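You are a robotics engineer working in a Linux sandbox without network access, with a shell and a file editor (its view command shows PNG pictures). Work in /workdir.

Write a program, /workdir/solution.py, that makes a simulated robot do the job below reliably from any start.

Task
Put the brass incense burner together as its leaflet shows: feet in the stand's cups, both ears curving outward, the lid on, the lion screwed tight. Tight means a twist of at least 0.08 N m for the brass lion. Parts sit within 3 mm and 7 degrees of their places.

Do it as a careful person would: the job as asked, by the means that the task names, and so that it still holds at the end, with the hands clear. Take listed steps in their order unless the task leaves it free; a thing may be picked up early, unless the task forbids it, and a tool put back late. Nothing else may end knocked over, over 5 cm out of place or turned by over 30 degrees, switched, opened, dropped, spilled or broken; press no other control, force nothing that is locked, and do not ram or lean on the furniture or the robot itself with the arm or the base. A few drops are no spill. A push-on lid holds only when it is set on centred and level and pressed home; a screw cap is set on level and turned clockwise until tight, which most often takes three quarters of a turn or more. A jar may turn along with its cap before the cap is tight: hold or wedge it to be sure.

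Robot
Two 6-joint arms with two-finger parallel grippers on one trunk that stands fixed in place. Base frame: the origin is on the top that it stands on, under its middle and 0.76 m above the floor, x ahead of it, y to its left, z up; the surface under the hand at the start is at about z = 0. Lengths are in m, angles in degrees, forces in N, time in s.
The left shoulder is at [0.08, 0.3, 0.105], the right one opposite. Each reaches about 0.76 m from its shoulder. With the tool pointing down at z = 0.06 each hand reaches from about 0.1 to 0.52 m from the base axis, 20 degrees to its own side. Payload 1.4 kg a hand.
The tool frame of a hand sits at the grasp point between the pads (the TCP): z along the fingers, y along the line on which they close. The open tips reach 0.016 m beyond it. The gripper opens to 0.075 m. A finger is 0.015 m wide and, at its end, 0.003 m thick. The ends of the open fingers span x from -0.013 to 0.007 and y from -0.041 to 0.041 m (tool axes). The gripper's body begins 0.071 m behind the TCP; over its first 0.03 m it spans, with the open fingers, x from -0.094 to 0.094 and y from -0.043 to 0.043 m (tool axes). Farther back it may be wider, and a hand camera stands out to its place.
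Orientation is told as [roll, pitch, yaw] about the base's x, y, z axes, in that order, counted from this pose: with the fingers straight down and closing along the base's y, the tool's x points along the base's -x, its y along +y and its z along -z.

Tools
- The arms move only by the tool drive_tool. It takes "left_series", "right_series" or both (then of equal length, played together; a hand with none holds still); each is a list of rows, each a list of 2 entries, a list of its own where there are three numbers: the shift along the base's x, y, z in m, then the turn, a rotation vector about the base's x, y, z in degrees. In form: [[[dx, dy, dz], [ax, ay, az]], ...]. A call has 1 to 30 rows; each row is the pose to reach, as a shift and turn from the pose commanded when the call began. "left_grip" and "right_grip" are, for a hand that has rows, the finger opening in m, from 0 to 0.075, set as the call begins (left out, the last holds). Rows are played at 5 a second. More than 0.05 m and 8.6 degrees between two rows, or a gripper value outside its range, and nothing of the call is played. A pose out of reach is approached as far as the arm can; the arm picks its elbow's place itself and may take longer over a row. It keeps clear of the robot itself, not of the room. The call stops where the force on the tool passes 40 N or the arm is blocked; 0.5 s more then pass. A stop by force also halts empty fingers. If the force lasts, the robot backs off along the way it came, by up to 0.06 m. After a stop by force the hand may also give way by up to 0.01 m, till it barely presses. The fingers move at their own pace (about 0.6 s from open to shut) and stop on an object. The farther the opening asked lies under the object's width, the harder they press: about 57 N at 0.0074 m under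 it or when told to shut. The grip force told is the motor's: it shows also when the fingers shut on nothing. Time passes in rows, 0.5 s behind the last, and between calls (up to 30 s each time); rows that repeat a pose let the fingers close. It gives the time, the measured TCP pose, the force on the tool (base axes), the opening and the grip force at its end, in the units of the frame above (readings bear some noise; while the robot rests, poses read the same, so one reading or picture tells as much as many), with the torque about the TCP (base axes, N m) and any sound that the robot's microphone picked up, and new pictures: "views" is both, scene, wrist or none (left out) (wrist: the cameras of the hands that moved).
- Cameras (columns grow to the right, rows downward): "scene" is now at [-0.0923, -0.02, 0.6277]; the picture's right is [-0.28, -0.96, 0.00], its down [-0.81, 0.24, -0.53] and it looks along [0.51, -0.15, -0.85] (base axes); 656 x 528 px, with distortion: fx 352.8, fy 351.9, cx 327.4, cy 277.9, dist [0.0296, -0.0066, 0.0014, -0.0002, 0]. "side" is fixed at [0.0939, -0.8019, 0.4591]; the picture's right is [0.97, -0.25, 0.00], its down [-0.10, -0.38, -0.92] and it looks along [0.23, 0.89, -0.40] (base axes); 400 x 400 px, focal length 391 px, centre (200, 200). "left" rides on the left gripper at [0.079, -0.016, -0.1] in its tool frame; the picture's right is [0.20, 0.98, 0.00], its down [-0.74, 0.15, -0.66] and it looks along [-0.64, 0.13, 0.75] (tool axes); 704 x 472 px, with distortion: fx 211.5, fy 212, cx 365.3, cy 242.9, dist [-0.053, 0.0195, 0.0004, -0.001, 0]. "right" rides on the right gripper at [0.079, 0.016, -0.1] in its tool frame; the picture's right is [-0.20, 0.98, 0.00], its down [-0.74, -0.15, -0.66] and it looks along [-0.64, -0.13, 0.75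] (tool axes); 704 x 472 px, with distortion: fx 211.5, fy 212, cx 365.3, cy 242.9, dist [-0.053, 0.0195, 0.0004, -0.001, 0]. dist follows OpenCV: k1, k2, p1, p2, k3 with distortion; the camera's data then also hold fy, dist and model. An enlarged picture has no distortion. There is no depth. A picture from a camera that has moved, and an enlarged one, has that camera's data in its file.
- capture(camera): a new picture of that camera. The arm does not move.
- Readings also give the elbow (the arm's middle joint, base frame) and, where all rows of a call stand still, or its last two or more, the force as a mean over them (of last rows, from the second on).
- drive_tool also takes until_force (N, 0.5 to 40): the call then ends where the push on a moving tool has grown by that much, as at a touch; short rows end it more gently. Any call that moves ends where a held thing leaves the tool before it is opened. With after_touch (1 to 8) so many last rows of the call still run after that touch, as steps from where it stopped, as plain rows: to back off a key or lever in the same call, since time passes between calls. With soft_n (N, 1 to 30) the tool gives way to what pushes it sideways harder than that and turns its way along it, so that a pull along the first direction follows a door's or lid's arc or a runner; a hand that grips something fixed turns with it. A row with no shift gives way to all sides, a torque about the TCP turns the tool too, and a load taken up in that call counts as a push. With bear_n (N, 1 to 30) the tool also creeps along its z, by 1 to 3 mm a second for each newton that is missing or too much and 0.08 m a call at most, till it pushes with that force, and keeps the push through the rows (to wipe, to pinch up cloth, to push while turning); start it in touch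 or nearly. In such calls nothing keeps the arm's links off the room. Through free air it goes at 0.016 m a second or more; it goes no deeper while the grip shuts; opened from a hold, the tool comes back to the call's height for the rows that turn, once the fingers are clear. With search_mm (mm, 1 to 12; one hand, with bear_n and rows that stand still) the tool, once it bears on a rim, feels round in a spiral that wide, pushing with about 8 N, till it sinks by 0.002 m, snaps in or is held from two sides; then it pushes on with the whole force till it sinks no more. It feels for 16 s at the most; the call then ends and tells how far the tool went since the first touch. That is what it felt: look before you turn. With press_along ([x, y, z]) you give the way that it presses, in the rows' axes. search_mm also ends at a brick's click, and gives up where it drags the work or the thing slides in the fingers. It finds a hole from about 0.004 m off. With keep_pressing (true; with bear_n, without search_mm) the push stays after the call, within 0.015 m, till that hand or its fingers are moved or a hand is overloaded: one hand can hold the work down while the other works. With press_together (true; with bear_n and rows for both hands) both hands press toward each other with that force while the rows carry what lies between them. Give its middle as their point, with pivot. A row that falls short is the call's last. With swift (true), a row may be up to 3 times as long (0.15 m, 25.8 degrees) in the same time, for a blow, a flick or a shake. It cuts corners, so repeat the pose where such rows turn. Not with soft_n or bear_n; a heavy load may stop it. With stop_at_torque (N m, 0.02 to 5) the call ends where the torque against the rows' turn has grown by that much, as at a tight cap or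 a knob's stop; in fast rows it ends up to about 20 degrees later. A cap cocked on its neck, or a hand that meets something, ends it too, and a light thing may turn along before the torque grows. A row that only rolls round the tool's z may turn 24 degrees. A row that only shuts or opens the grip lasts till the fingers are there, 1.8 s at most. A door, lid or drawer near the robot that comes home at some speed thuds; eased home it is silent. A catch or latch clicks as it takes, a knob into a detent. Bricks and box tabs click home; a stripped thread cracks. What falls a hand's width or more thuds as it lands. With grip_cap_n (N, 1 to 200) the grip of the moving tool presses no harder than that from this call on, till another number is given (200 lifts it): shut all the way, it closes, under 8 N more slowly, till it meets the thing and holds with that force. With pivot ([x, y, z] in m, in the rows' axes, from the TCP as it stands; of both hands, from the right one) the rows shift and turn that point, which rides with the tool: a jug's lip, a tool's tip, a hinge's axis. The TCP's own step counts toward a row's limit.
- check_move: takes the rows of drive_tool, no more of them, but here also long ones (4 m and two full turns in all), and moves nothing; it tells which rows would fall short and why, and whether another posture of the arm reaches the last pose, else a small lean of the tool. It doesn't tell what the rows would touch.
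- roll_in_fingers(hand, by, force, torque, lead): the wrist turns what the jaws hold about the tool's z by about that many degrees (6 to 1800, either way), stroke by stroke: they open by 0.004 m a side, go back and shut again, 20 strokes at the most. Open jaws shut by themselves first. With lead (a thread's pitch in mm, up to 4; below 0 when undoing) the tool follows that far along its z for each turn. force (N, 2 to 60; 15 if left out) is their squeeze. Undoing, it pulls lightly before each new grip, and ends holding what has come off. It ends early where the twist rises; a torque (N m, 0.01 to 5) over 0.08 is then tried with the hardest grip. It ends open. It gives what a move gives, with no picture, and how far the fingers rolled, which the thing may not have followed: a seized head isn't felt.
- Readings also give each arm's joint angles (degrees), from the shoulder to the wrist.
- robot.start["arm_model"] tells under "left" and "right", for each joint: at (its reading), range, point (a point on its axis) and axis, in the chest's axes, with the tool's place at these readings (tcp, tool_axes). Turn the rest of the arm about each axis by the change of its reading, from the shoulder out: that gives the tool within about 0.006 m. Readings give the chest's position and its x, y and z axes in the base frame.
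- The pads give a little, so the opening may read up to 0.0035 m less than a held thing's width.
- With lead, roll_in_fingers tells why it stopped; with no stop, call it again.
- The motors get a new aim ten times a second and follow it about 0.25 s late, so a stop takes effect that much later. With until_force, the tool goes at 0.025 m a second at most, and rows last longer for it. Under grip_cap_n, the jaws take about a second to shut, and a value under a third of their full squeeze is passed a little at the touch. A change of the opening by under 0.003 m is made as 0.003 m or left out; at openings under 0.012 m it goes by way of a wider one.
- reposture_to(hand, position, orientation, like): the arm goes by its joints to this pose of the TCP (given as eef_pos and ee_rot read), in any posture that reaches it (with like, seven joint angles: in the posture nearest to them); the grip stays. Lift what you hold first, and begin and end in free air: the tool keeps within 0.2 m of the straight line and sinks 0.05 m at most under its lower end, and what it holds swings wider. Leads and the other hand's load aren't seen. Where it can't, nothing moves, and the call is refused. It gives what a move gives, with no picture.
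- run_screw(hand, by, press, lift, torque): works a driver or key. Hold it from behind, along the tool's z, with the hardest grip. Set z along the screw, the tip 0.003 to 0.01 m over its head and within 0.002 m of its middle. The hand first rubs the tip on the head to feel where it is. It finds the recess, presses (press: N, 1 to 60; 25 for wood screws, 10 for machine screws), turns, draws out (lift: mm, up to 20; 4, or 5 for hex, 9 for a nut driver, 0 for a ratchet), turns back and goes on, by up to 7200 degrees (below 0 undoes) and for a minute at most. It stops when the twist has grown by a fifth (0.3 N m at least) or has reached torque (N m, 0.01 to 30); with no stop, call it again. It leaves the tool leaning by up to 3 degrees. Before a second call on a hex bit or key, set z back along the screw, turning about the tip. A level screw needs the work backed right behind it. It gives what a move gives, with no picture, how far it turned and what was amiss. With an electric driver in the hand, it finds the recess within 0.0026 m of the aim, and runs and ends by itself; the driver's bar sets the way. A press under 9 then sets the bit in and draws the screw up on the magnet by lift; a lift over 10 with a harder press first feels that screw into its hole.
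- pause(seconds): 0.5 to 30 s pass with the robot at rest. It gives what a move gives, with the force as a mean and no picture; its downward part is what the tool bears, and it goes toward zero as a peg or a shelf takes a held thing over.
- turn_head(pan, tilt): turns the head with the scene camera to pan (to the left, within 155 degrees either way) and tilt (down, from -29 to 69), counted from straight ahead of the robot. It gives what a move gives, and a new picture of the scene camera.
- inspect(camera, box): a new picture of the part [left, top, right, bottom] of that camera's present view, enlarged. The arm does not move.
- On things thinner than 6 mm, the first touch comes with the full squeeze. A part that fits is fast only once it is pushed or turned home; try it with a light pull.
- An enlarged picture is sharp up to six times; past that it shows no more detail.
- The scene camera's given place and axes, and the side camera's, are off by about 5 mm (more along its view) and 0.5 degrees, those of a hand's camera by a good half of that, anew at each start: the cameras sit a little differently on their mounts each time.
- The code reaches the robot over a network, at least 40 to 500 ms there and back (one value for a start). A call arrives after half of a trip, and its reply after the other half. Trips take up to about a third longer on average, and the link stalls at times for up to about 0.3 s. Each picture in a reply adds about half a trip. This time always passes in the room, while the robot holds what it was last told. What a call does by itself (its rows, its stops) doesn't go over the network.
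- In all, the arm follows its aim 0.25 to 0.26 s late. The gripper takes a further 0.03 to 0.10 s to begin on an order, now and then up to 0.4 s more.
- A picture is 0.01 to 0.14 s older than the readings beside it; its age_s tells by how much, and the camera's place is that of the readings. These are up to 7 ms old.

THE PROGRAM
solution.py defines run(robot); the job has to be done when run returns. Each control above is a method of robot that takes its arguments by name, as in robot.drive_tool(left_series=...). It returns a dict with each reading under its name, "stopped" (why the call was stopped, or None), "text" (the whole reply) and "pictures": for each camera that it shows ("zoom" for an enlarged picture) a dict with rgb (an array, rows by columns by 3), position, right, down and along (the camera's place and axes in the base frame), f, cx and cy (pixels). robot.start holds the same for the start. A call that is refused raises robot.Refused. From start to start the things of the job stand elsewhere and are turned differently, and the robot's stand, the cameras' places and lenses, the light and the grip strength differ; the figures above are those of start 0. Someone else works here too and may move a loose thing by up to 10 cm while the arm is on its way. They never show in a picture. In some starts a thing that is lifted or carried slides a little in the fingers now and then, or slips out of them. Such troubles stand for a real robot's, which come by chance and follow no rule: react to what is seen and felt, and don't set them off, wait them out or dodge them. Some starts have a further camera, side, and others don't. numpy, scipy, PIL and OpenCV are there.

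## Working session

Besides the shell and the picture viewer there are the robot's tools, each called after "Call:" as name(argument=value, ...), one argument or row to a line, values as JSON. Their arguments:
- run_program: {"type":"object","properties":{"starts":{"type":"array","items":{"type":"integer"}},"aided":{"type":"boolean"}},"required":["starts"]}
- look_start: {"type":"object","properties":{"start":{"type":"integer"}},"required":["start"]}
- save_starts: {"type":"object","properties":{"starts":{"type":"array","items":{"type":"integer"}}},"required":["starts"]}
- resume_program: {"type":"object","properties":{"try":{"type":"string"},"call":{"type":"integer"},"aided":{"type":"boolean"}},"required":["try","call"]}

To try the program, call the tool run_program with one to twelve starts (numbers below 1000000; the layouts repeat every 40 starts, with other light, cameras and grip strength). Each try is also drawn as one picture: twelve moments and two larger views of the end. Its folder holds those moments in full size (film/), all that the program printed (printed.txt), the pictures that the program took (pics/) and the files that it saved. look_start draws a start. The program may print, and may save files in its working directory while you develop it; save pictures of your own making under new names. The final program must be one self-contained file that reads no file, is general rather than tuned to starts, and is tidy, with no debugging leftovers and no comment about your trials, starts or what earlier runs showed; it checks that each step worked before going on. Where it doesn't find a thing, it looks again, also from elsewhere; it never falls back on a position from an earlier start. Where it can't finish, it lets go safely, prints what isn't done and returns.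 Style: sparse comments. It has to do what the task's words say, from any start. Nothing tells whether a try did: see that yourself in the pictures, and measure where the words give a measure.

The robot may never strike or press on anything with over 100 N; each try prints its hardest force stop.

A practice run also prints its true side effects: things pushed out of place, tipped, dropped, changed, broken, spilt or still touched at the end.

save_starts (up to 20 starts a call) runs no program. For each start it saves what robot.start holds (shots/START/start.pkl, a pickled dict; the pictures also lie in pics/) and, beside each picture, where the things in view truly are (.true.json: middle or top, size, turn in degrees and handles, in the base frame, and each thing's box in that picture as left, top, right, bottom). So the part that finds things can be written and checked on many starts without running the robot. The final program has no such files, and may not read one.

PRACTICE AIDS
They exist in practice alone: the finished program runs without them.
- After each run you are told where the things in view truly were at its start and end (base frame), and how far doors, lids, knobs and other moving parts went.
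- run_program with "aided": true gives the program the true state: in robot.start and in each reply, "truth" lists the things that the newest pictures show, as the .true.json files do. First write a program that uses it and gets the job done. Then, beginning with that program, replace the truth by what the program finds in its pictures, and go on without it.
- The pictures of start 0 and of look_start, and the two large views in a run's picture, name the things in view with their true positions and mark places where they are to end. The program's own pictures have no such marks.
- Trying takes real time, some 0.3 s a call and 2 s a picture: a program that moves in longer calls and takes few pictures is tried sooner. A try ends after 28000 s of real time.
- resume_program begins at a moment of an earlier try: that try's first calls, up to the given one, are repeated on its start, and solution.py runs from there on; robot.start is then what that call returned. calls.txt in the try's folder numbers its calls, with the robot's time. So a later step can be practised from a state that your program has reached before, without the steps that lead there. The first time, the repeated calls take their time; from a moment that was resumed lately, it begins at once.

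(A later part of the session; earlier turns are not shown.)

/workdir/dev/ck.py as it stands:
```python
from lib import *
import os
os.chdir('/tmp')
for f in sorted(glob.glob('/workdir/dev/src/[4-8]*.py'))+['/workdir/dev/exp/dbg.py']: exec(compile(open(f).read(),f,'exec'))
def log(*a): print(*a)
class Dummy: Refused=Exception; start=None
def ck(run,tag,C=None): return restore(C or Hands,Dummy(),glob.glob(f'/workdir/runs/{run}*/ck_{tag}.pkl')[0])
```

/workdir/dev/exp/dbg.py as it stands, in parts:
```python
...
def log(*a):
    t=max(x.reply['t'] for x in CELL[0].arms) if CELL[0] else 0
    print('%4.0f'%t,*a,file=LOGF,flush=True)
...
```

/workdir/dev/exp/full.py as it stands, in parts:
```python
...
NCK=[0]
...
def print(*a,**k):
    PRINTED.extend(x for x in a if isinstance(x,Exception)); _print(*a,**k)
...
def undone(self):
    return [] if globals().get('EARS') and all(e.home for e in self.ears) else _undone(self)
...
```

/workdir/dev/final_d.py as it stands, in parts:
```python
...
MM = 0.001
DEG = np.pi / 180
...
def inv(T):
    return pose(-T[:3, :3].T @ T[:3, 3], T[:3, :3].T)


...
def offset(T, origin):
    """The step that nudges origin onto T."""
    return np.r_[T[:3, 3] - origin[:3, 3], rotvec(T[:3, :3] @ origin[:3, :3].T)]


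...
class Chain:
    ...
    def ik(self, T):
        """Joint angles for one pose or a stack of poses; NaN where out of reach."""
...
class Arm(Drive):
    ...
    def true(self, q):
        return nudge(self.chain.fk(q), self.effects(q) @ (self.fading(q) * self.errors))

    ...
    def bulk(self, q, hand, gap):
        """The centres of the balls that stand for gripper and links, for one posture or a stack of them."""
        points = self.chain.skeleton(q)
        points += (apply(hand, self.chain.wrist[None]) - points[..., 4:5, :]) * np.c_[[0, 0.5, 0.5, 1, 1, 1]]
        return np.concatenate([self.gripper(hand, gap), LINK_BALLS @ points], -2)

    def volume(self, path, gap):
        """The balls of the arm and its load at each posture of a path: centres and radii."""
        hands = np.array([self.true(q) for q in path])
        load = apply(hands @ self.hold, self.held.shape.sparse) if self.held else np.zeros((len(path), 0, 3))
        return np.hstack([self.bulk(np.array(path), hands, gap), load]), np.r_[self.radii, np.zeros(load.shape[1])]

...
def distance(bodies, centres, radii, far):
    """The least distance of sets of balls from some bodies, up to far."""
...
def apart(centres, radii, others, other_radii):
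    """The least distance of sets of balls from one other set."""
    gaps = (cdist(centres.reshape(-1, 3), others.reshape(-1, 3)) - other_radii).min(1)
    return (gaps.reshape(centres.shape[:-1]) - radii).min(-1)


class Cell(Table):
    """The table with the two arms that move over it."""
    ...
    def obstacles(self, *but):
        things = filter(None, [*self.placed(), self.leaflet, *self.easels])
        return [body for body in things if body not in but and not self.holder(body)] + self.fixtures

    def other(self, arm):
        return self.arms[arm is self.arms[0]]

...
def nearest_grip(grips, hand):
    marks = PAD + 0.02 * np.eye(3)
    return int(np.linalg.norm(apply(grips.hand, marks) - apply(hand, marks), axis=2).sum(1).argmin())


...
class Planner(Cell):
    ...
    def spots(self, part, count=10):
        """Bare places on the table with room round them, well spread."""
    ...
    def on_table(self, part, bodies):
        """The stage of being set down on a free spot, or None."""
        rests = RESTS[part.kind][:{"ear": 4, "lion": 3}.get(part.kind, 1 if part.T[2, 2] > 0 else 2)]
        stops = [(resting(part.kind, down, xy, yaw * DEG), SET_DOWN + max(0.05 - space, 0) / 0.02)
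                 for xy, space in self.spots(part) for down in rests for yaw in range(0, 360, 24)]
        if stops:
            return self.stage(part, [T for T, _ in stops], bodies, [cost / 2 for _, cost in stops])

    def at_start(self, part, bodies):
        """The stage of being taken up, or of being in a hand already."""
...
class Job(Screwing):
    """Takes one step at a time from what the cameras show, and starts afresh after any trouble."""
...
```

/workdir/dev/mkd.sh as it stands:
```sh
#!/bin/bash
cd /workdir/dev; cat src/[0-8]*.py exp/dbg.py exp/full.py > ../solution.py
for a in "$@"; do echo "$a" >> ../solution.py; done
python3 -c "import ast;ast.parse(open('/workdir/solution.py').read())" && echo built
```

View /workdir/runs/060_start244/film.png

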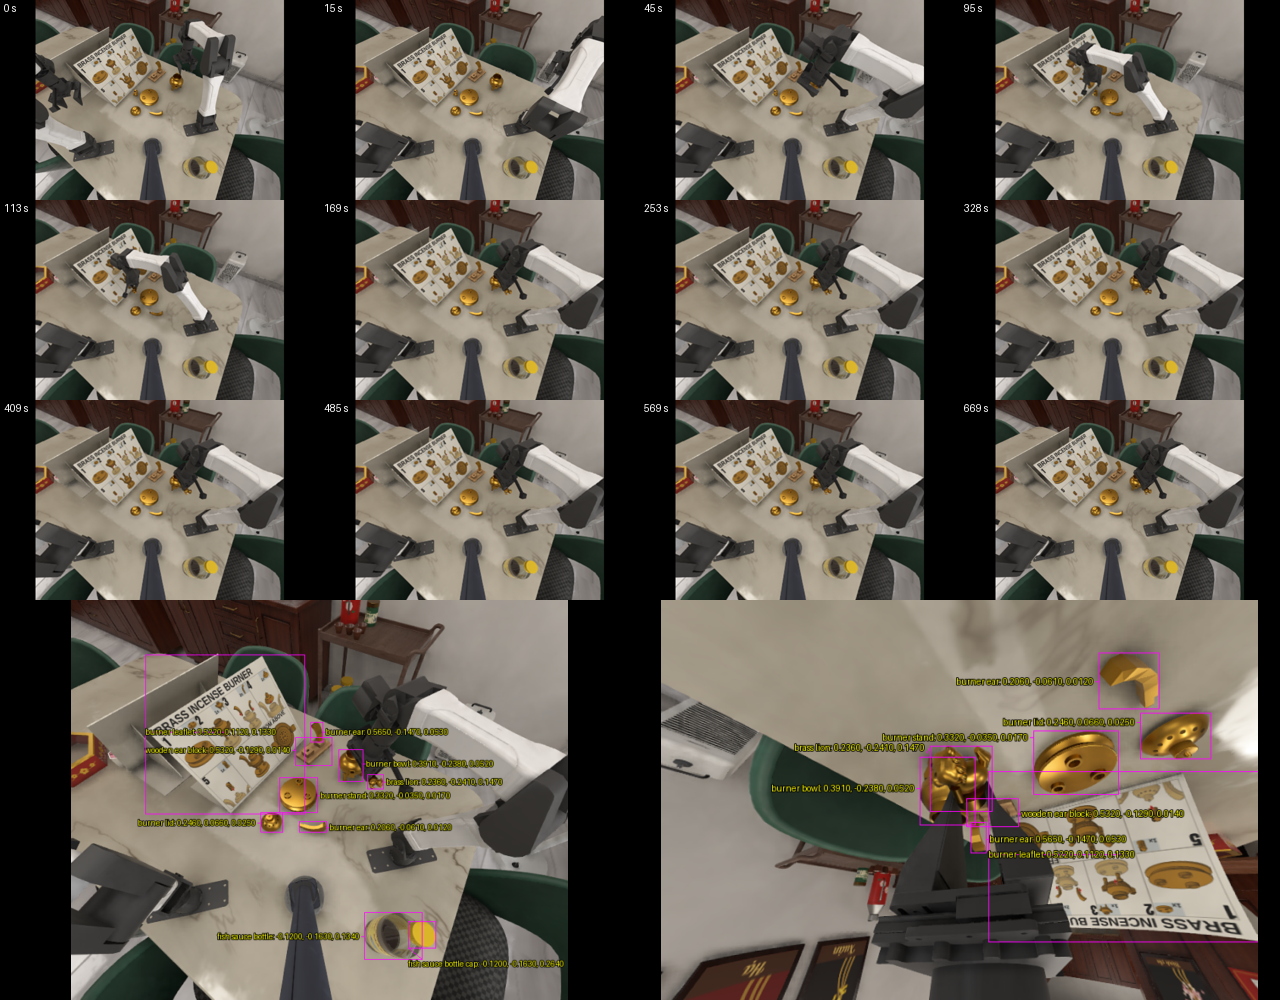

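```bash
cd /workdir/dev; sed -n 25,110p ../runs/060_start244/calls.txt | awk '{printf "%s %s %s | ", $1,$2,$4}'; echo; cat src/60_plan.py src/65_steps.py
```

```text
25 54.7 drive_tool | 26 89.9 drive_tool | 27 90.1 inspect | 28 90.6 inspect | 29 94.9 drive_tool | 30 95.0 inspect | 31 95.3 inspect | 32 96.0 inspect | 33 96.2 inspect | 34 99.8 drive_tool | 35 100.0 inspect | 36 100.3 inspect | 37 103.4 drive_tool | 38 105.1 drive_tool | 39 106.8 drive_tool | 40 109.6 drive_tool | 41 113.4 drive_tool | 42 113.5 inspect | 43 113.8 inspect | 44 135.6 drive_tool | 45 136.7 drive_tool | 46 138.2 drive_tool | 47 144.4 drive_tool | 48 144.6 inspect | 49 144.9 inspect | 50 145.1 inspect | 51 145.4 inspect | 52 168.9 drive_tool | 53 170.0 drive_tool | 54 171.5 drive_tool | 55 171.7 inspect | 56 172.0 inspect | 57 172.3 inspect | 58 172.6 inspect | 59 197.8 drive_tool | 60 198.9 drive_tool | 61 200.3 drive_tool | 62 200.5 inspect | 63 200.8 inspect | 64 201.1 inspect | 65 201.3 inspect | 66 224.8 drive_tool | 67 225.8 drive_tool | 68 227.3 drive_tool | 69 227.5 inspect | 70 227.7 inspect | 71 228.0 inspect | 72 228.3 inspect | 73 253.2 drive_tool | 74 254.3 drive_tool | 75 255.8 drive_tool | 76 255.9 inspect | 77 256.2 inspect | 78 256.4 inspect | 79 256.7 inspect | 80 278.2 drive_tool | 81 279.3 drive_tool | 82 280.8 drive_tool | 83 281.0 inspect | 84 281.2 inspect | 85 281.5 inspect | 86 281.8 inspect | 87 304.3 drive_tool | 88 305.4 drive_tool | 89 306.9 drive_tool | 90 307.1 inspect | 91 307.4 inspect | 92 307.6 inspect | 93 307.9 inspect | 94 327.6 drive_tool | 95 328.7 drive_tool | 96 330.2 drive_tool | 97 330.3 inspect | 98 330.6 inspect | 99 330.9 inspect | 100 331.1 inspect | 101 355.3 drive_tool | 102 356.4 drive_tool | 103 357.9 drive_tool | 104 358.0 inspect | 105 358.3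 inspect | 106 358.6 inspect | 107 358.8 inspect | 108 383.7 drive_tool | 109 384.7 drive_tool | 110 386.2 drive_tool | 


# ---------------------------------------------------------------- choosing grips

# A grip's fields hold one grip or a whole stack of them.
Grip = collections.namedtuple("Grip", "hand width opening cost")
# A move ends on a seat, or in the other hand with the grip taken, or else on the table.
Move = collections.namedtuple("Move", "cost arm grip target seat taken", defaults=(None, None))
NO_WAY = np.inf, 0, 0, 0
# How far the fingers may point up a part's own axis: as a rule, and at the most.
STEEPNESS = {"bowl": (-0.6, 0.45), "lid": (-0.4, 0.8), "lion": (0.2, 0.6), "ear": (0.8, 0.8)}


def pinches(kind):
    """Where a part can be pinched: spot, closing axis, width, opening, how far up the pads it goes, cost."""
    if kind == "ear":
        flats = ((0, 9, 0), (1.1, 25, 7.4), (5.1, 40, 23.5), (13.2, 52.5, 42))
        return [((18, 0, 58), EY, 30, 50, 7, 0), ((20.5, 0, 56.8), EY, 30, 50, 10.5, 0.6),
                ((0, 0, 9), EY, 18, 40, 9, 1),
                *(((x, 0, z), rot(EY * lean * DEG) @ EX, 11, 36, 10, 1) for x, z, lean in flats)]
    rings = {"bowl": [(98.5, 58, 75, 7, 0)], "lid": [(38, 21.6, 44, 8.5, 0), (7.5, 68, 75, 10, 4)],
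             "lion": [(9.5, 23, 56, 10, 0.8), (4, 23, 56, 7.5, 0), (4, 23, 36, 10, 1.5)]}
    found = [((0, 0, height), rot(EZ * turn * DEG) @ EX, *rest)
             for height, *rest in rings[kind] for turn in range(0, 180, 12)]
    if kind == "lion":
        found += [((0, -5, 23.5), (0, -0.02, 1), 47, 64, 9, 2), ((0, 0, 31), EY, 41, 58, 9, 7),
                  ((0, -6, 35.5), EX, 24, 40, 8, 3)]
    return found


@functools.cache
def grips_of(kind):
    """The poses, in a part's frame, at which the fingers shut on it at a pinch and nowhere else."""
    cloud, found = thinned(SHAPES[kind].cloud, SHAPES[kind].radius / 18), []
    for spot, axis, width, opening, depth, cost in pinches(kind):
        for y, tilt in itertools.product((unit(axis), -unit(axis)), range(-180, 180, 8)):
            z = rot(y * tilt * DEG) @ unit(y * y[2] - EZ)
            usual, steepest = STEEPNESS[kind]
            if z[2] > steepest:
                continue
            axes = np.c_[np.cross(y, z), y, z]
            hand = pose((spot - axes @ [1, 0, depth]) * MM, axes)
            x, side, deep = apply(inv(hand), cloud).T / MM
            far, inner, _ = finger_section(deep)
            jut = np.where((deep < 16) & (x < 6.3) & (x > far), np.abs(side) - inner - width / 2, 0).max()
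            if jut < {"ear": 3 if width == 11 else 1.3, "lion": 1.9}.get(kind, 1.3) and deep.min() > -50:
                odd = 5 * (z[2] > usual) + 3 * (kind == "bowl" and axes[2, 0] > 0.25)
                found.append((hand, width * MM, opening * MM, cost + odd + max(jut - 1.3, 0)))
    return Grip(*map(np.array, zip(*found)))


def some(grips, index):
    return Grip(*(field[index] for field in grips))


def nearest_grip(grips, hand):
    marks = PAD + 0.02 * np.eye(3)
    return int(np.linalg.norm(apply(grips.hand, marks) - apply(hand, marks), axis=2).sum(1).argmin())


def crowding(spare):
    return (np.maximum(0.012 - spare, 0) / 0.005) ** 2


class Stage:
    """Poses of a part, and what it costs each arm to take it up or set it down there with each grip.

    For the grip that the part is held in, the hand's pose is the measured one."""

    def __init__(self, arms, part, grips, poses, bodies, costs=0, lift=0.5):
        self.arms, self.part, self.grips, self.bodies, self.lift = arms, part, grips, bodies, lift
        self.poses, self.checked = np.array(poses), np.zeros(len(poses), bool)
        self.costs = np.full((len(arms), len(poses), len(grips.hand)), np.inf)
        self.spare, self.hands = np.full(self.costs.shape, 0.015), np.array([grips.hand] * len(arms))
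        k, n = np.nonzero(self.poses[:, 2, :3] @ grips.hand[:, :3, 2].T < 0.2)
        for a, arm in enumerate(arms):
            if arm.held is part:
                self.hands[a, nearest_grip(grips, inv(arm.hold))] = inv(arm.hold)
            hands = self.poses[k] @ self.hands[a, n]
            ways = [hands, backed(hands, APPROACH, lift), shifted(hands, HOVER * EZ)][:3 if lift else 2]
            self.costs[a, k, n] = np.max([arm.strain(arm.rough_joints(T)) for T in ways], 0)
        self.costs += np.reshape(costs, (-1, 1))

    def narrow(self, index, spare):
        spare = np.minimum(self.spare[index], spare)
        self.costs[index] += np.where(spare > 0.002, crowding(spare) - crowding(self.spare[index]), np.inf)
        self.spare[index] = spare

    def check(self, k):
        """Adds the cost of coming near things at one pose; that of the table and the part holds for all like it."""
        self.checked[k] = True
        itself = [Body(self.poses[k], self.part.shape)]
        alike = np.flatnonzero(np.abs(self.poses[:, 2] - self.poses[k, 2]).max(1) < 1e-4)
        for a, arm in enumerate(self.arms):
            n = np.flatnonzero(np.isfinite(self.costs[a, k]))
            hands, openings = self.poses[k] @ self.hands[a, n], self.grips.opening[n]
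            gripped = (self.hands[a, n] != self.grips.hand[n]).any((1, 2))
            here, anywhere = np.full((2, len(n)), 0.015)
            for back, up in ((0, 0), (0.015, 0), (0.035, 0), (APPROACH, 0), (0, HOVER if self.lift else 0)):
                live = np.minimum(here, anywhere) > 0.002
                T = shifted(backed(hands[live], back, self.lift), up * EZ)
                centres = arm.bulk(np.nan_to_num(arm.chain.ik(T)), T, openings[live])
                here[live] = np.minimum(here[live], distance(self.bodies, centres, arm.radii, 0.02) - 0.1 * (back + up))
                if not up:
                    heights = centres[..., 2] - arm.radii + 0.01 * (arm.radii < 0.003) * (centres[..., 2] > 0.003)
                    own = np.where(gripped[live], np.inf, 4 * distance(itself, centres, arm.radii, 0.004))
                    anywhere[live] = np.min([anywhere[live], heights.min(1), own], 0)
            self.narrow((a, k, n), here)
            self.narrow((a, alike[:, None], n), anywhere)


def cheapest(stages):
    """The cheapest way through these stages: its cost, and its first leg's arm, grip and end pose by number."""
    grips = stages[0].grips
    for checks_left in range(100, -1, -1):
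        costs = [np.where(stage.checked[:, None] | (checks_left > 0), stage.costs, np.inf) for stage in stages]
        ahead, choices = np.zeros(len(stages[-1].poses)), []
        for here, there in reversed(list(zip(costs, costs[1:]))):
            arrive = there + ahead[:, None]
            total = np.hstack(here + arrive.min(1)[:, None] + grips.cost)
            ahead = total.min(1)
            choices.insert(0, (total.argmin(1), arrive.argmin(1)))
        visits, holds = [int(ahead.argmin())], []
        if np.isinf(ahead[visits[0]]):
            break
        for hold, onward in choices:
            holds.append(divmod(hold[visits[-1]], len(grips.hand)))
            visits.append(int(onward[holds[-1]]))
        unchecked = [(stage, k) for stage, k in zip(stages, visits) if not stage.checked[k]]
        if not unchecked:
            return ahead[visits[0]], *holds[0], visits[1]
        Stage.check(*min(unchecked, key=lambda visit: len(visit[0].poses)))
    return NO_WAY


# ---------------------------------------------------------------- planning the assembly

AIR = np.array([pose(place, axes) for place in itertools.product((0.3, 0.21, 0.39), (0, -0.12, 0.12), (0.19, 0.28))
                for axes in Rotation.random(400, int(1000 * sum(place))).as_matrix()])
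HANDOVER, SET_DOWN, AWKWARD = 3, 5, 11
# One part's turn: the seats that it may take, where they lie, and the things that are in the way by then.
Step = collections.namedtuple("Step", "part seats goals bodies")


class Planner(Cell):
    """Works out how each part gets to its seat: in one grip, by way of the other hand, or by way of the table."""

    def __init__(self, robot):
        super().__init__(robot)
        self.shunned = {part: np.zeros((2, len(grips_of(part.kind).hand))) for part in self.pieces}

    def on_the_table(self, places):
        """Which places lie well among the things that stand on the table, and so are safe from its edges."""
        things = [apply(body.T, body.shape.hull) for body in self.obstacles(self.leaflet, *self.easels)]
        if self.leaflet:
            things.append(apply(self.leaflet.T, [0.21 * EX, -0.21 * EX]))
        walls = ConvexHull(np.vstack(things)[:, :2]).equations
        return (places @ walls[:, :2].T + walls[:, 2]).max(1) < -0.03

    def spots(self, part, count=10):
        """Bare places on the table with room round them, well spread."""
        places = self.chart.places[::5, ::5].reshape(-1, 2)
        own = np.linalg.norm(self.chart.places - part.middle[:2], axis=2) < part.shape.radius + 0.01
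        bare = cv2.blur((self.chart.bare | own).astype(np.float32), (41, 41))[::5, ::5].ravel() > 0.85
        others = np.vstack([apply(body.T, body.shape.sparse)[:, :2] for body in self.obstacles(part)])
        space = np.minimum(cKDTree(others).query(places)[0] - part.shape.radius,
                           np.linalg.norm(places - self.stand.T[:2, 3], axis=1) - 0.13)
        space[~bare | ~self.on_the_table(places) | (places[:, 0] < 0.13)] = 0
        chosen = []
        while len(chosen) < count and space.max() > 0.015:
            chosen.append((places[space.argmax()], space.max()))
            space[np.linalg.norm(places - chosen[-1][0], axis=1) < 0.06] = 0
        return chosen

    def stage(self, part, poses, bodies, costs=0):
        stage = Stage(self.arms, part, grips_of(part.kind), poses, bodies, costs)
        stage.costs += self.shunned[part][:, None]
        return stage

    def shun(self, part, move):
        """Makes grips like one that has failed dearer."""
        alike = np.einsum("nij,ij->n", grips_of(part.kind).hand[:, :3, :3], move.grip.hand[:3, :3]) > 2.8
        costs = self.shunned[part][self.arms.index(move.arm)]
        costs[alike] = 2 * costs[alike] + 0.5

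    def on_table(self, part, bodies):
        """The stage of being set down on a free spot, or None."""
        rests = RESTS[part.kind][:{"ear": 4, "lion": 3}.get(part.kind, 1 if part.T[2, 2] > 0 else 2)]
        stops = [(resting(part.kind, down, xy, yaw * DEG), SET_DOWN + max(0.05 - space, 0) / 0.02)
                 for xy, space in self.spots(part) for down in rests for yaw in range(0, 360, 24)]
        if stops:
            return self.stage(part, [T for T, _ in stops], bodies, [cost / 2 for _, cost in stops])

    def at_start(self, part, bodies):
        """The stage of being taken up, or of being in a hand already."""
        stage, arm = self.stage(part, [part.T], bodies), self.holder(part)
        if arm:
            stage.checked[0] = True
            stage.costs[:] = np.inf
            stage.costs[self.arms.index(arm), 0, nearest_grip(stage.grips, inv(arm.hold))] = 0
        return stage

    def passing(self):
        """What it costs to pass an ear between the hands, for each grip of the left and each grip of the right."""
        grips, left = grips_of("ear"), self.arms[0]
        low = apply(grips.hand, PAD[None])[:, 0, 2] < 0.032
        hands = np.stack([backed(grips.hand, way, 0) for way in (0, 0.04)], 1)
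        kept = (left.balls[:, 3] > 0.01) | (np.arange(len(left.balls)) % 2 == 0)
        ours, theirs = (arm.gripper(hands, grips.opening[:, None])[:, :, kept] for arm in self.arms)
        radii = left.balls[kept, 3]
        radii[-1] += 0.015  # each camera needs a free view
        cramped, reach = np.full((2, len(low), len(low)), np.inf)
        for n in range(len(low)):
            m = np.flatnonzero(grips.width > 0.025 if low[n] else low & (grips.width[n] > 0.025))
            gap = apart(theirs[m], radii, ours[n], np.tile(radii, 2)).min(1)
            cramped[n, m] = np.where(gap > 0.01, np.maximum(0.022 - gap, 0) / 0.006, np.inf)
        for poses in np.split(AIR, 18):
            costs = Stage(self.arms, self.ears[0], grips, poses, [], poses[:, 2, 3], 0).costs
            for n, column in enumerate(costs[0].T):
                k = np.isfinite(column)
                reach[n] = np.minimum(reach[n], (column[k, None] + costs[1, k]).min(0, initial=np.inf))
        return HANDOVER + np.array([reach + cramped, (reach + cramped).T])

    def at_goal(self, step):
        """The stage of being seated, at once (direct) or, for an ear, after passing from hand to hand."""
        stage = self.stage(step.part, step.goals, step.bodies)
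        stage.direct = stage.costs
        if step.part.kind == "ear":
            stage.check(0)
            for _ in range(2):
                stage.passed = self.passing + (stage.costs[::-1] + stage.grips.cost)
                stage.costs = np.minimum(stage.direct, stage.passed.min(2)[:, None])
        return stage

    def can_meet(self, hands):
        """Tells whether the two hands can have these poses, and each can come and go past the other."""
        ways = []
        for arm, hand in zip(self.arms, hands):
            q, back = arm.joints_for(hand), arm.joints_for(backed(hand, APPROACH, 0))
            if min(arm.chain.room(q), arm.chain.room(back)) < 2 * DEG:
                return False
            path = np.array([q, *between(back, arm.rest, 16)])
            ways.append(arm.bulk(path, np.array([arm.true(q) for q in path]), 0.05))
        radii, links = self.arms[0].radii, slice(-len(LINK_BALLS), None)
        return all(apart(one[0, links], radii[links], two[0], radii) > 0.02 and apart(one[0], radii, two[0], radii) > 0
                   and apart(one[1:], radii, two[0], radii).min() > 0.015 for one, two in (ways, ways[::-1]))

    def meeting(self, part, a, n, m):
        """A pose in the air at which arm a can pass a part from grip n to the other arm's grip m, or None."""
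        grips = some(grips_of(part.kind), [m, n] if a else [n, m])
        air = Stage(self.arms, part, grips, AIR, self.obstacles(part), AIR[:, 2, 3], 0)
        for _ in range(150):
            total = air.costs[0, :, 0] + air.costs[1, :, 1]
            k = total.argmin()
            if np.isinf(total[k]):
                break
            if not air.checked[k]:
                air.check(k)
                continue
            if self.can_meet(AIR[k] @ air.hands[[0, 1], [0, 1]]):
                return AIR[k]
            air.costs[0, k] = np.inf

    def estimate(self, step, detour=np.inf):
        """The cost of a step, given a flat price for going by way of the table."""
        end = self.at_goal(step)
        cost = np.inf if step.part.T is None else cheapest([self.at_start(step.part, step.bodies), end])[0]
        return min(cost, detour + min(end.direct.min(), detour))

    def straight(self, step):
        """The best move toward a part's seat that does not set it down, or None."""
        start, end = self.at_start(step.part, step.bodies), self.at_goal(step)
        for _ in range(20):
            cost, a, n, k = cheapest([start, end])
            move = Move(cost, self.arms[a], some(start.grips, n), step.goals[k], step.seats[k])
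            if np.isinf(cost) or end.costs[a, k, n] == end.direct[a, k, n]:
                return move if np.isfinite(cost) else None
            m = end.passed[a, n].argmin()
            place = self.meeting(step.part, a, n, m)
            if place is not None:
                return move._replace(target=place, seat=None, taken=some(start.grips, m))
            end.passed[a, n, m] = np.inf
            end.costs[a, k, n] = min(end.direct[a, k, n], end.passed[a, n].min())

    def detour(self, step):
        """The best move that sets a part down where it is easier to seat from when its turn comes, or None."""
        start = self.at_start(step.part, self.obstacles(step.part))
        table, end = self.on_table(step.part, [*start.bodies, *step.bodies]), self.at_goal(step)
        for stages in ([start, table, end], [start, table, table, end]) if table else ():
            cost, a, n, k = cheapest(stages)
            if np.isfinite(cost):
                return Move(cost, self.arms[a], some(start.grips, n), table.poses[k])

    def rehearse(self, order):
        """The steps of seating parts in this order, given as pairs of a part and its seats."""
        then, steps = {}, []
        for part, seats in order:
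            carrier = then.get(self.carrier_of(part), self.carrier_of(part))
            bodies = [*self.obstacles(part, *then), *then.values()]
            steps.append(Step(part, seats, [carrier.T @ seat for seat in seats], bodies))
            then[part] = Body(steps[-1].goals[0], part.shape)
        return steps

    def schedule(self):
        """The steps that are left, with the bowl turned and the ears shared out in the easiest way."""
        def urgency(ear):
            return self.loose(ear), ear.T is None

        ears = sorted((ear for ear in self.ears if not ear.home), key=urgency)
        turns = list(itertools.permutations(ears)) if len(set(map(urgency, ears))) == 1 else [ears]
        sockets = [seat for seat in SEATS["ear"] if not any(ear.home and ear.seat is seat for ear in self.ears)]
        bowls = [[]] if self.bowl.home else [[(self.bowl, [seat])] for seat in SEATS["bowl"]]
        options = [bowl + [(ear, [seat]) for ear, seat in zip(turn, seats)]
                   for bowl in bowls for turn in turns for seats in itertools.permutations(sockets)]
        best = min(options, key=lambda order: len(options) > 1 and sum(
            self.estimate(step, 14) for step in self.rehearse(order)))
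        return self.rehearse(best + [(part, SEATS[part.kind]) for part in (self.lid, self.lion) if not part.home])

    def choose(self, steps):
        """The next part to move and how, if there is a way. One that the growing burner would shut in goes first."""
        due, *later = steps
        for step in steps:
            arm = self.holder(step.part)
            if arm and arm.misses > 2:
                return step.part, self.put_away(step.part)
            if arm and (step is not due or arm.setbacks > 2):
                return step.part, self.detour(step) or self.put_away(step.part)
        for step in later if self.loose(due.part) else []:
            part = step.part
            if part.sure and part.detours < 2 and np.linalg.norm(part.middle[:2] - self.stand.T[:2, 3]) < 0.2:
                cost = self.estimate(step)
                move = self.detour(step) if cost > AWKWARD else None
                if move and move.cost < cost:
                    return part, move
        moves = [self.straight(due)]
        if due.part.detours < 6 and (not moves[0] or moves[0].cost > AWKWARD):
            moves.append(self.detour(due))
        if not any(moves):
            return self.make_room(due.part)
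        return due.part, min(filter(None, moves), key=first)

    def put_away(self, part):
        """The best move that sets a part down on any free spot, if need be just as it hangs in the hand."""
        start, arm = self.at_start(part, self.obstacles(part)), self.holder(part)
        table = self.on_table(part, start.bodies)
        cost, a, n, k = cheapest([start, table]) if table else NO_WAY
        if np.isfinite(cost):
            return Move(cost, self.arms[a], some(start.grips, n), table.poses[k])
        for xy, _ in self.spots(part) if arm else []:
            q = arm.eased(heading_pose([*xy, 0.08], arm.bearing(xy), 15 * DEG))
            if not np.isnan(q).any():
                centres, radii = arm.volume([q], OPEN)
                lowest = (centres[0, :, 2] - radii).min()
                return Move(0, arm, arm.grip, shifted(arm.true(q) @ arm.hold, (0.005 - lowest) * EZ))

    def make_room(self, part):
        """For a part that cannot get to its seat: moves a loose neighbour away, or else the part itself."""
        others = [p for p in self.pieces if p is not part and p.sure and self.loose(p) and not p.detours
                  and np.linalg.norm(p.middle - part.middle) < 0.14 and not self.holder(part)]
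        for mover in [*sorted(others, key=lambda p: np.linalg.norm(p.middle - part.middle)), part]:
            if move := self.put_away(mover):
                return mover, move
        return part, None

    def righting(self):
        """A move that takes the toppled bowl by the neck and lifts it till it hangs, or None."""
        bowl = self.bowl
        start = self.at_start(bowl, self.obstacles(bowl))
        start.check(0)
        hands = bowl.T @ start.grips.hand
        slopes = np.abs(hands[:, 2, 1])
        costs = np.where(slopes < 0.55, start.costs[:, 0] + 15 * slopes, np.inf)
        hanging = [*apply(bowl.T, 0.035 * EZ)[:2], apply(bowl.T, bowl.shape.hull)[:, 2].min() + 0.125]
        for a, n in sorted(np.argwhere(np.isfinite(costs)), key=lambda index: costs[tuple(index)]):
            for angle in sorted(range(-48, 49, 12), key=abs):
                T = pivoted(hands[n], angle * DEG)
                T = shifted(T, hanging - apply(T, PAD))
                if T[2, 2] < -0.65 and np.isfinite(self.arms[a].strain(self.arms[a].joints_for(T))):
                    return Move(costs[a, n], self.arms[a], some(start.grips, n), T)

    def pushes(self, part):
        """Ways to push a part toward open table: how good each is, where the fingertips start, and the direction."""
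        bodies, cloud = self.obstacles(part), apply(part.T, part.shape.cloud)
        cramped, low = distance(bodies, cloud[None], 0, 0.06)[0], cloud[cloud[:, 2] < 0.025]
        for axes in (rot(EZ * turn * DEG) for turn in range(0, 360, 20)):
            way, end = axes[:, 0], part.middle + 0.05 * axes[:, 0]
            space = distance(bodies, cloud + np.multiply.outer([0.015, 0.03, 0.05], way)[:, None], 0, 0.06)
            if space.min() < min(cramped, 0.004) or not self.on_the_table(end[None, :2])[0]:
                continue
            along, across, _ = ((low - part.middle) @ axes).T
            for aside in np.linspace(across.min() + 0.005, across.max() - 0.005, 5):
                tip = part.middle + axes @ [along[np.abs(across - aside) < 0.012].min(initial=0) - 0.012, aside, 0]
                homeward = -np.linalg.norm(end[:2] - [0.27, np.sign(end[1]) * 0.15])
                yield 100 * space[-1] - 50 * abs(aside) + 20 * homeward, np.r_[tip[:2], 0.009], way

    def shoving(self, part):
        """The best way to push a part with the shut fingertips: arm, pose of the hand and push."""
        bodies, itself, options = self.obstacles(part), [Body(part.T, part.shape)], []
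        for (appeal, tip, way), arm in itertools.product(self.pushes(part), self.arms):
            hands = np.array([heading_pose(tip, arm.bearing(tip) + swing * DEG, tilt * DEG) @ turned(roll)
                              @ pose(-FINGERTIP) for swing in range(-80, 81, 20) for tilt in range(5, 66, 15)
                              for roll in (-60, 0, 60)])
            ways = np.stack([backed(hands, APPROACH), backed(hands, 0.025), hands,
                             shifted(hands, 0.03 * way), shifted(hands, 0.06 * way)], 1)
            strain = arm.strain(arm.chain.ik(ways)).max(1)
            ways, strain = ways[np.isfinite(strain)], strain[np.isfinite(strain)]
            if len(ways):
                centres = arm.bulk(arm.chain.ik(ways), ways, 0.002)
                spare = np.min([distance(bodies, centres, arm.radii, 0.01).min(1),
                                distance(itself, centres[:, :3], arm.radii, 0.01).min(1),
                                (centres[..., 2] - arm.radii).min((1, 2)) + 0.002], 0)
                scores = np.where(spare > 0.002, appeal - strain + 500 * spare, -np.inf)
                options.append((scores.max(), arm, ways[scores.argmax(), 2], 0.06 * way))
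        score, *shove = max(options, key=first, default=[-np.inf])
        if np.isinf(score):
            raise Trouble(f"there is no way to move the {part.kind}")
        return shove
```

```bash
cd /workdir/dev; cat >> exp/full.py <<'EOF'
def undone2(self):
    return [] if globals().get('FIRST') and (self.bowl.home or NCK[0]>=FIRST and not any(a.held for a in self.arms)) else undone(self)
Job.undone=undone2
_vetted=Cell.vetted
def vetted(self,arm,q):
    try: return _vetted(self,arm,q)
    except Blocked:
        other,(c,r)=self.other(arm),arm.volume([q],arm.gap); c,r=c[:,r>=0.012],r[r>=0.012]
        log('  VET',q/DEG,arm.true(q)[:3,3]/MM,'bodies',np.array([distance([b],c,r,0.03)[0] for b in self.obstacles()])/MM,'table',(c[...,2]-r).min()/MM,'other',apart(c,r,*other.volume([other.q],other.gap))/MM); raise
Cell.vetted=vetted
EOF
./mkd.sh ATTEMPTS=3 FIRST=2
```

```text
built
```

Call:
run_program(
  starts=[244,4,44],
  aided=true,
)

```text
start 244: the program ran to its end; ended at 164 s after 64 calls; force stops 0; side effects: none; picture: runs/061_start244/film.png
truly, at the start (base frame, m): burner stand middle [0.332, -0.035, 0.017], turned -45.0 degrees; burner bowl middle [0.391, -0.238, 0.052], turned -20.0 degrees; burner lid middle [0.246, 0.066, 0.025], turned 166.0 degrees; burner ear middle [0.206, -0.061, 0.012], turned -33.0 degrees; burner ear middle [0.565, -0.147, 0.053], turned 38.0 degrees; brass lion middle [0.383, 0.055, 0.01], turned 94.0 degrees; wooden ear block middle [0.532, -0.129, 0.014], turned -52.0 degrees; burner leaflet middle [0.522, 0.112, 0.133], turned -45.0 degrees; sweets box leaflet middle [0.637, 0.326, 0.133], turned 135.0 degrees; dining chair middle [0.526, -0.313, -0.342], turned -132.0 degrees
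truly, at the end (base frame, m): burner stand middle [0.332, -0.035, 0.017], turned -45.0 degrees; burner bowl middle [0.391, -0.238, 0.052], turned -20.0 degrees; burner lid middle [0.246, 0.066, 0.025], turned 166.0 degrees; burner ear middle [0.206, -0.061, 0.012], turned -33.0 degrees; burner ear middle [0.565, -0.147, 0.053], turned 38.0 degrees; brass lion middle [0.127, 0.048, 0.01], turned -146.0 degrees; fish sauce bottle cap middle [-0.12, -0.163, 0.264], turned 155.0 degrees; fish sauce bottle middle [-0.12, -0.163, 0.134], turned 155.0 degrees
The burner is assembled.

start 4: the program ran to its end; ended at 187 s after 64 calls; force stops 0; side effects: none; picture: runs/061_start4/film.png
truly, at the start (base frame, m): burner stand middle [0.332, -0.035, 0.017], turned -45.0 degrees; burner bowl middle [0.391, -0.238, 0.052], turned -20.0 degrees; burner lid middle [0.246, 0.066, 0.025], turned 166.0 degrees; burner ear middle [0.206, -0.061, 0.012], turned -33.0 degrees; burner ear middle [0.565, -0.147, 0.053], turned 38.0 degrees; brass lion middle [0.383, 0.055, 0.01], turned 94.0 degrees; wooden ear block middle [0.532, -0.129, 0.014], turned -52.0 degrees; burner leaflet middle [0.522, 0.112, 0.133], turned -45.0 degrees; sweets box leaflet middle [0.637, 0.326, 0.133], turned 135.0 degrees; dining chair middle [0.526, -0.313, -0.342], turned -132.0 degrees
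truly, at the end (base frame, m): burner stand middle [0.332, -0.035, 0.017], turned -45.0 degrees; burner bowl middle [0.391, -0.238, 0.052], turned -20.0 degrees; burner lid middle [0.246, 0.066, 0.025], turned 166.0 degrees; burner ear middle [0.206, -0.061, 0.012], turned -33.0 degrees; burner ear middle [0.565, -0.147, 0.053], turned 38.0 degrees; brass lion middle [0.128, 0.05, 0.01], turned -146.0 degrees; fish sauce bottle cap middle [-0.12, -0.163, 0.264], turned 155.0 degrees; fish sauce bottle middle [-0.12, -0.163, 0.134], turned 155.0 degrees
The burner is assembled.

start 44: the program ran to its end; ended at 235 s after 69 calls; force stops 0; side effects: burner lion is still touched; picture: runs/061_start44/film.png
truly, at the start (base frame, m): burner stand middle [0.332, -0.035, 0.017], turned -45.0 degrees; burner bowl middle [0.392, -0.237, 0.052], turned -21.0 degrees; burner lid middle [0.246, 0.066, 0.025], turned 166.0 degrees; burner ear middle [0.206, -0.061, 0.012], turned -33.0 degrees; burner ear middle [0.565, -0.147, 0.053], turned 38.0 degrees; brass lion middle [0.383, 0.055, 0.01], turned 94.0 degrees; wooden ear block middle [0.532, -0.129, 0.014], turned -52.0 degrees; burner leaflet middle [0.522, 0.112, 0.133], turned -45.0 degrees; sweets box leaflet middle [0.637, 0.326, 0.133], turned 135.0 degrees; dining chair middle [0.526, -0.313, -0.342], turned -132.0 degrees
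truly, at the end (base frame, m): burner stand middle [0.332, -0.035, 0.017], turned -45.0 degrees; burner bowl middle [0.392, -0.237, 0.052], turned -21.0 degrees; burner lid middle [0.246, 0.066, 0.025], turned 166.0 degrees; burner ear middle [0.206, -0.061, 0.012], turned -33.0 degrees; burner ear middle [0.565, -0.147, 0.053], turned 38.0 degrees; brass lion middle [0.231, -0.243, 0.143], turned 117.0 degrees; wooden ear block middle [0.532, -0.129, 0.014], turned -52.0 degrees; fish sauce bottle middle [-0.12, -0.163, 0.134], turned 155.0 degrees; fish sauce bottle cap middle [-0.12, -0.163, 0.264], turned 155.0 degrees; burner leaflet middle [0.522, 0.112, 0.133], turned -45.0 degrees
Trying again: there is no room for the right arm
Trying again: there is no room for the right arm
Trying again: there is no room for the right arm
Cannot let go yet: there is no room for the right arm
Cannot let go yet: there is no room for the right arm
Cannot let go yet: there is no room for the right arm
Not done: the bowl is not in its place; the ear is not in its place; the ear is not in its place; the lid is not in its place; the lion is not in its place; the lion is not screwed tight
```

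```bash
cd /workdir/dev; cp final_d.py ../solution.py; for d in ../runs/061_*; do echo == $d; grep -E "TROUBLE|MOVE|CRASH|VET|checkp|overview|hold" $d/log.txt | cut -c1-260; done
```

```text
== ../runs/061_start244
  14 overview 6.2s stand [333.6 -33.4  17.2] d[ -0.  -0. -10.] bowl [ 392.  -236.3   52.1] d[  0.  -0. -10.] lid [247.6  67.8  25. ] d[  0.  -0. -10.] block [ 533.  -126.8   13.9] d[ -0.  -0. -10.] ear [207.2 -59.   12.5] d[ -0. -10.  -1.] ear [ 567.7 -145.1  
  52 checkpoint 01 call 25
  52 MOVE lion 5.4 r w23 z4 t20>20 DOWN [12.  7.] 7s
 114  look 7 r ok x1 lion:0.70/0.65 hand [-0.2  0.4 -0.7 -0.   0.1  0.1] subj [-2.5 -2.  31.6 -0.6] hold [ 1.3 -0.2  0.9  5.3  3.2 -1.4] 0.2s
 114 checkpoint 02 call 45
 114 MOVE lion 6.8 r w23 z5 t25>28 DOWN [12.  7.] 6s
 141  look 8 r ok x1 lion:0.67/0.50 hand [ 2.6  0.1  0.1 -0.1 -0.5 -0. ] subj [-274.1   27.2    8.8  119.1] hold [ 0.  -0.1  0.   0.1 -0.1  0.1] 0.2s
 145  look 9 r ok x1 lion:0.65/0.44 hand [ 0.7 -0.2 -0.3 -0.1 -0.2 -0. ] subj [ -2.4  -0.4 -27.3   0.8] hold [-0.1 -0.   0.1  0.1 -0.  -0.1] 0.2s
 163 overview 0.6s stand [333.6 -33.4  17.2] d[ -0.   0. -10.] bowl [ 392.  -236.4   52.1] d[  0.  -0. -10.] lid [247.6  67.8  25. ] d[  0.  -0. -10.] block [ 533.  -126.9   13.9] d[ -0.  -0. -10.] ear [207.1 -59.   12.7] d[ -0. -10.  -1.] ear [ 567.6 -145.1  
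== ../runs/061_start4
  14 overview 7.2s stand [334.1 -36.2  17.2] d[ -0.   0. -10.] bowl [ 393.1 -238.9   52.1] d[ -0.   0. -10.] lid [248.   65.2  25. ] d[  0.  -0. -10.] block [ 534.4 -129.3   13.9] d[ -0.  -0. -10.] ear [207.6 -61.7  12.3] d[ -0. -10.  -1.] ear [ 568.1 -147.9  
  62 checkpoint 01 call 25
  62 MOVE lion 5.4 r w23 z4 t18>20 DOWN [12.  7.] 10s
 126  look 7 r ok x1 lion:0.71/0.61 hand [-0.4  1.  -0.1  0.2  0.1  0. ] subj [-0.3  1.  41.3 -0.6] hold [-0.8  0.  -0.   3.1  0.6 -0.7] 0.2s
 126 checkpoint 02 call 44
 126 MOVE lion 5.2 r w23 z4 t20>20 DOWN [12.  7.] 7s
 157  look 8 r ok x1 lion:0.70/0.48 hand [ 2.1  1.1  0.8  0.1 -0.3 -0.1] subj [-276.7   27.8    2.1  119.1] hold [-0.  -0.   0.1  0.3 -0.1  0. ] 0.2s
 162  look 9 r ok x1 lion:0.72/-1.00 hand [ 0. -0. -0. -0.  0. -0.] subj [ -4.1  -1.9 -29.4   0.9] hold [-0.2  0.   0.2  0.1 -0.1 -0.1] 0.2s
 184 overview 0.5s stand [334.1 -36.2  17.2] d[  0.  -0. -10.] bowl [ 393.1 -238.8   52.1] d[ -0.  -0. -10.] lid [248.   65.1  25. ] d[  0.  -0. -10.] block [ 534.5 -129.2   13.9] d[ -0.  -0. -10.] ear [207.6 -61.6  12.4] d[ -0. -10.  -1.] ear [ 568.  -147.9  
== ../runs/061_start44
  14 overview 7.3s stand [328.1 -30.1  17.2] d[  0.  -0. -10.] bowl [ 387.7 -232.4   52.1] d[ -0.  -0. -10.] lid [241.4  71.3  25. ] d[  0.  -0. -10.] block [ 529.3 -122.4   13.9] d[  0.   0. -10.] ear [201.1 -55.8  12.4] d[ -0. -10.  -1.] ear [ 562.9 -141.8  
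  60 checkpoint 01 call 25
  60 MOVE lion 5.5 r w23 z4 t19>20 DOWN [12.  6.] 8s
 126  look 7 r ok x1 lion:0.73/0.65 hand [ 0.7 -0.2  0.2  0.1  0.4  0.1] subj [-0.9 -0.5 34.3 -0.6] hold [ 0.5 -0.1  0.   6.2  2.  -1.2] 0.2s
 126 checkpoint 02 call 45
 126 MOVE lion 0.0 r w23 z4 t18>14 DOWN [ 24. -31.] 13s
 126 TROUBLE there is no room for the right arm @ vetted<vetted<travel<g<put_down
 126   VET [ -6.5 -24.2 135.5  52.5  87.4   1.6] [ 240.  -310.    64.6] bodies [ 30.   30.   30.   30.   30.   30.   30.   30.   30.  -12.8] table 118.61420919661121 other [387.2]
 159 overview 0.5s stand [328.1 -30.1  17.2] d[  0.  -0. -10.] bowl [ 387.7 -232.3   52.1] d[  0.   0. -10.] lid [241.5  71.3  25. ] d[  0.  -0. -10.] block [ 529.2 -122.4   13.9] d[  0.   0. -10.] ear [201.  -55.8  12.9] d[ -0. -10.  -1.] ear [ 562.8 -141.7  
 159 checkpoint 03 call 53
 159 MOVE lion 0.0 r w23 z4 t18>14 DOWN [ 24. -31.] 11s
 159 TROUBLE there is no room for the right arm @ vetted<vetted<travel<g<put_down
 159   VET [ -6.5 -24.2 135.5  52.5  87.4   1.6] [ 240.  -310.    64.6] bodies [ 30.   30.   30.   30.   30.   30.   30.   30.   30.  -12.8] table 118.6142086699033 other [387.4]
 187 overview 0.5s stand [328.1 -30.1  17.2] d[  0.  -0. -10.] bowl [ 387.7 -232.3   52.1] d[  0.   0. -10.] lid [241.5  71.3  25. ] d[  0.  -0. -10.] block [ 529.2 -122.4   13.9] d[  0.   0. -10.] ear [200.8 -55.8  13.2] d[ -0. -10.  -1.] ear [ 562.7 -141.7  
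 187 checkpoint 04 call 60
 187 MOVE lion 0.0 r w23 z4 t18>14 DOWN [ 24. -31.] 12s
 187 TROUBLE there is no room for the right arm @ vetted<vetted<travel<g<put_down
 187   VET [ -6.5 -24.2 135.5  52.5  87.4   1.6] [ 240.  -310.    64.6] bodies [ 30.   30.   30.   30.   30.   30.   30.   30.   30.  -12.8] table 118.6142086673821 other [387.6]
 214 TROUBLE there is no room for the right arm @ vetted<vetted<travel<g<put_down
 214   VET [ -6.5 -24.2 135.5  52.5  87.4   1.6] [ 240.  -310.    64.6] bodies [ 30.   30.   30.   30.   30.   30.   30.   30.   30.  -12.8] table 118.61420486173031 other [387.6]
 224 TROUBLE there is no room for the right arm @ vetted<vetted<travel<g<put_down
 224   VET [ -6.5 -24.2 135.5  52.5  87.4   1.6] [ 240.  -310.    64.6] bodies [ 30.   30.   30.   30.   30.   30.   30.   30.   30.  -12.8] table 118.61420810469964 other [387.4]
 235 TROUBLE there is no room for the right arm @ vetted<vetted<travel<g<put_down
 235   VET [ -6.5 -24.2 135.5  52.5  87.4   1.6] [ 240.  -310.    64.6] bodies [ 30.   30.   30.   30.   30.   30.   30.   30.   30.  -12.8] table 118.61420487603898 other [387.4]
```

```bash
cd /workdir/dev; cmp final_d.py ../solution.py && echo same; cat > t98.py <<'EOF'
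from ck import *
c=ck('061_start44','02',Job); arm=c.arms[1]; lion=c.lion
print('spots',[(np.round(xy*1000),round(s*1000)) for xy,s in c.spots(lion)])
print('down in part',-lion.T[2,:3],'hand z',arm.true(arm.q)[:3,2])
start=c.at_start(lion,c.obstacles(lion)); n=nearest_grip(start.grips,inv(arm.hold)); print('grip',n,start.grips.cost[n],offset(inv(arm.hold),start.grips.hand[n])/U)
t=c.on_table(lion,start.bodies); print(len(t.poses),'finite',np.isfinite(t.costs[1,:,n]).sum())
K=np.flatnonzero(np.isfinite(t.costs[1,:,n]))
for k in K[::max(1,len(K)//14)]:
    T=t.poses[k]@t.hands[1,n]; cen=arm.bulk(np.nan_to_num(arm.chain.ik(T[None])),T[None],t.grips.opening[[n]])
    h=(cen[...,2]-arm.radii+0.01*(arm.radii<0.003)*(cen[...,2]>0.003))
    print(k,t.poses[k][:3,3]/MM,-t.poses[k][2,:3],'cost %.1f'%t.costs[1,k,n],'height %.1f'%(h.min()/MM),'lowest',(cen[...,2]-arm.radii).min()/MM,'bodies',distance(t.bodies,cen,arm.radii,0.02)/MM)
EOF
python3 t98.py
```

```text
same
spots [(array([ 240., -310.], dtype=float32), 86), (array([ 210., -210.], dtype=float32), 80), (array([210., 210.], dtype=float32), 80), (array([130., 120.], dtype=float32), 60), (array([130.,  40.], dtype=float32), 55), (array([200., 270.], dtype=float32), 51), (array([ 160., -170.], dtype=float32), 46), (array([ 260., -250.], dtype=float32), 46), (array([ 190., -270.], dtype=float32), 41), (array([260., 170.], dtype=float32), 40)]
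down in part [-0.9  0.4  0.1] hand z [ 0.3 -0.1 -0.9]
grip 542 0.0 [ 0.3  0.7 -0.2 -0.5 -2.   5.7]
450 finite 73
5 [ 239.9 -310.    -0. ] [-0. -0. -1.] cost 3.7 height -101.9 lowest -101.8902830847939 bodies [-25.3]
18 [ 253.6 -290.8   14.4] [-0.9  0.3  0.1] cost 2.7 height 1.2 lowest 1.243961039126338 bodies [20.]
29 [ 257.7 -325.6   14.4] [-0.9  0.3  0.1] cost 3.5 height 1.2 lowest 1.243961039126338 bodies [20.]
64 [ 214.6 -186.9   14.4] [-0.9  0.3  0.1] cost 2.9 height 1.2 lowest 1.243961039126338 bodies [20.]
106 [233.4 212.7  14.4] [-0.9  0.3  0.1] cost 2.9 height 1.2 lowest 1.243961039126338 bodies [17.]
151 [153.4 122.7  14.4] [-0.9  0.3  0.1] cost 2.7 height 1.2 lowest 1.243961039126338 bodies [13.2]
156 [115.9 138.9  14.4] [-0.9  0.3  0.1] cost 2.6 height 1.2 lowest 1.243961039126338 bodies [20.]
198 [143.6  59.2  14.4] [-0.9  0.3  0.1] cost 2.5 height 1.2 lowest 1.243961039126338 bodies [7.8]
203 [106.5  42.2  14.4] [-0.9  0.3  0.1] cost 3.6 height 1.2 lowest 1.243961039126338 bodies [-2.1]
290 [ 154.8 -147.    14.4] [-0.9  0.3  0.1] cost 3.2 height 1.2 lowest 1.243961039126338 bodies [20.]
322 [ 260.  -250.1   -0. ] [-0. -0. -1.] cost 3.2 height -87.7 lowest -87.70187068026611 bodies [10.1]
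333 [ 273.6 -230.8   14.4] [-0.9  0.3  0.1] cost 2.7 height 1.2 lowest 1.243961039126338 bodies [-2.1]
343 [ 269.8 -271.4   14.4] [-0.9  0.3  0.1] cost 3.4 height 1.2 lowest 1.243961039126338 bodies [20.]
380 [ 184.8 -247.    14.4] [-0.9  0.3  0.1] cost 4.0 height 1.2 lowest 1.243961039126338 bodies [10.8]
423 [273.6 189.2  14.4] [-0.9  0.3  0.1] cost 2.8 height 1.2 lowest 1.243961039126338 bodies [20.]
```

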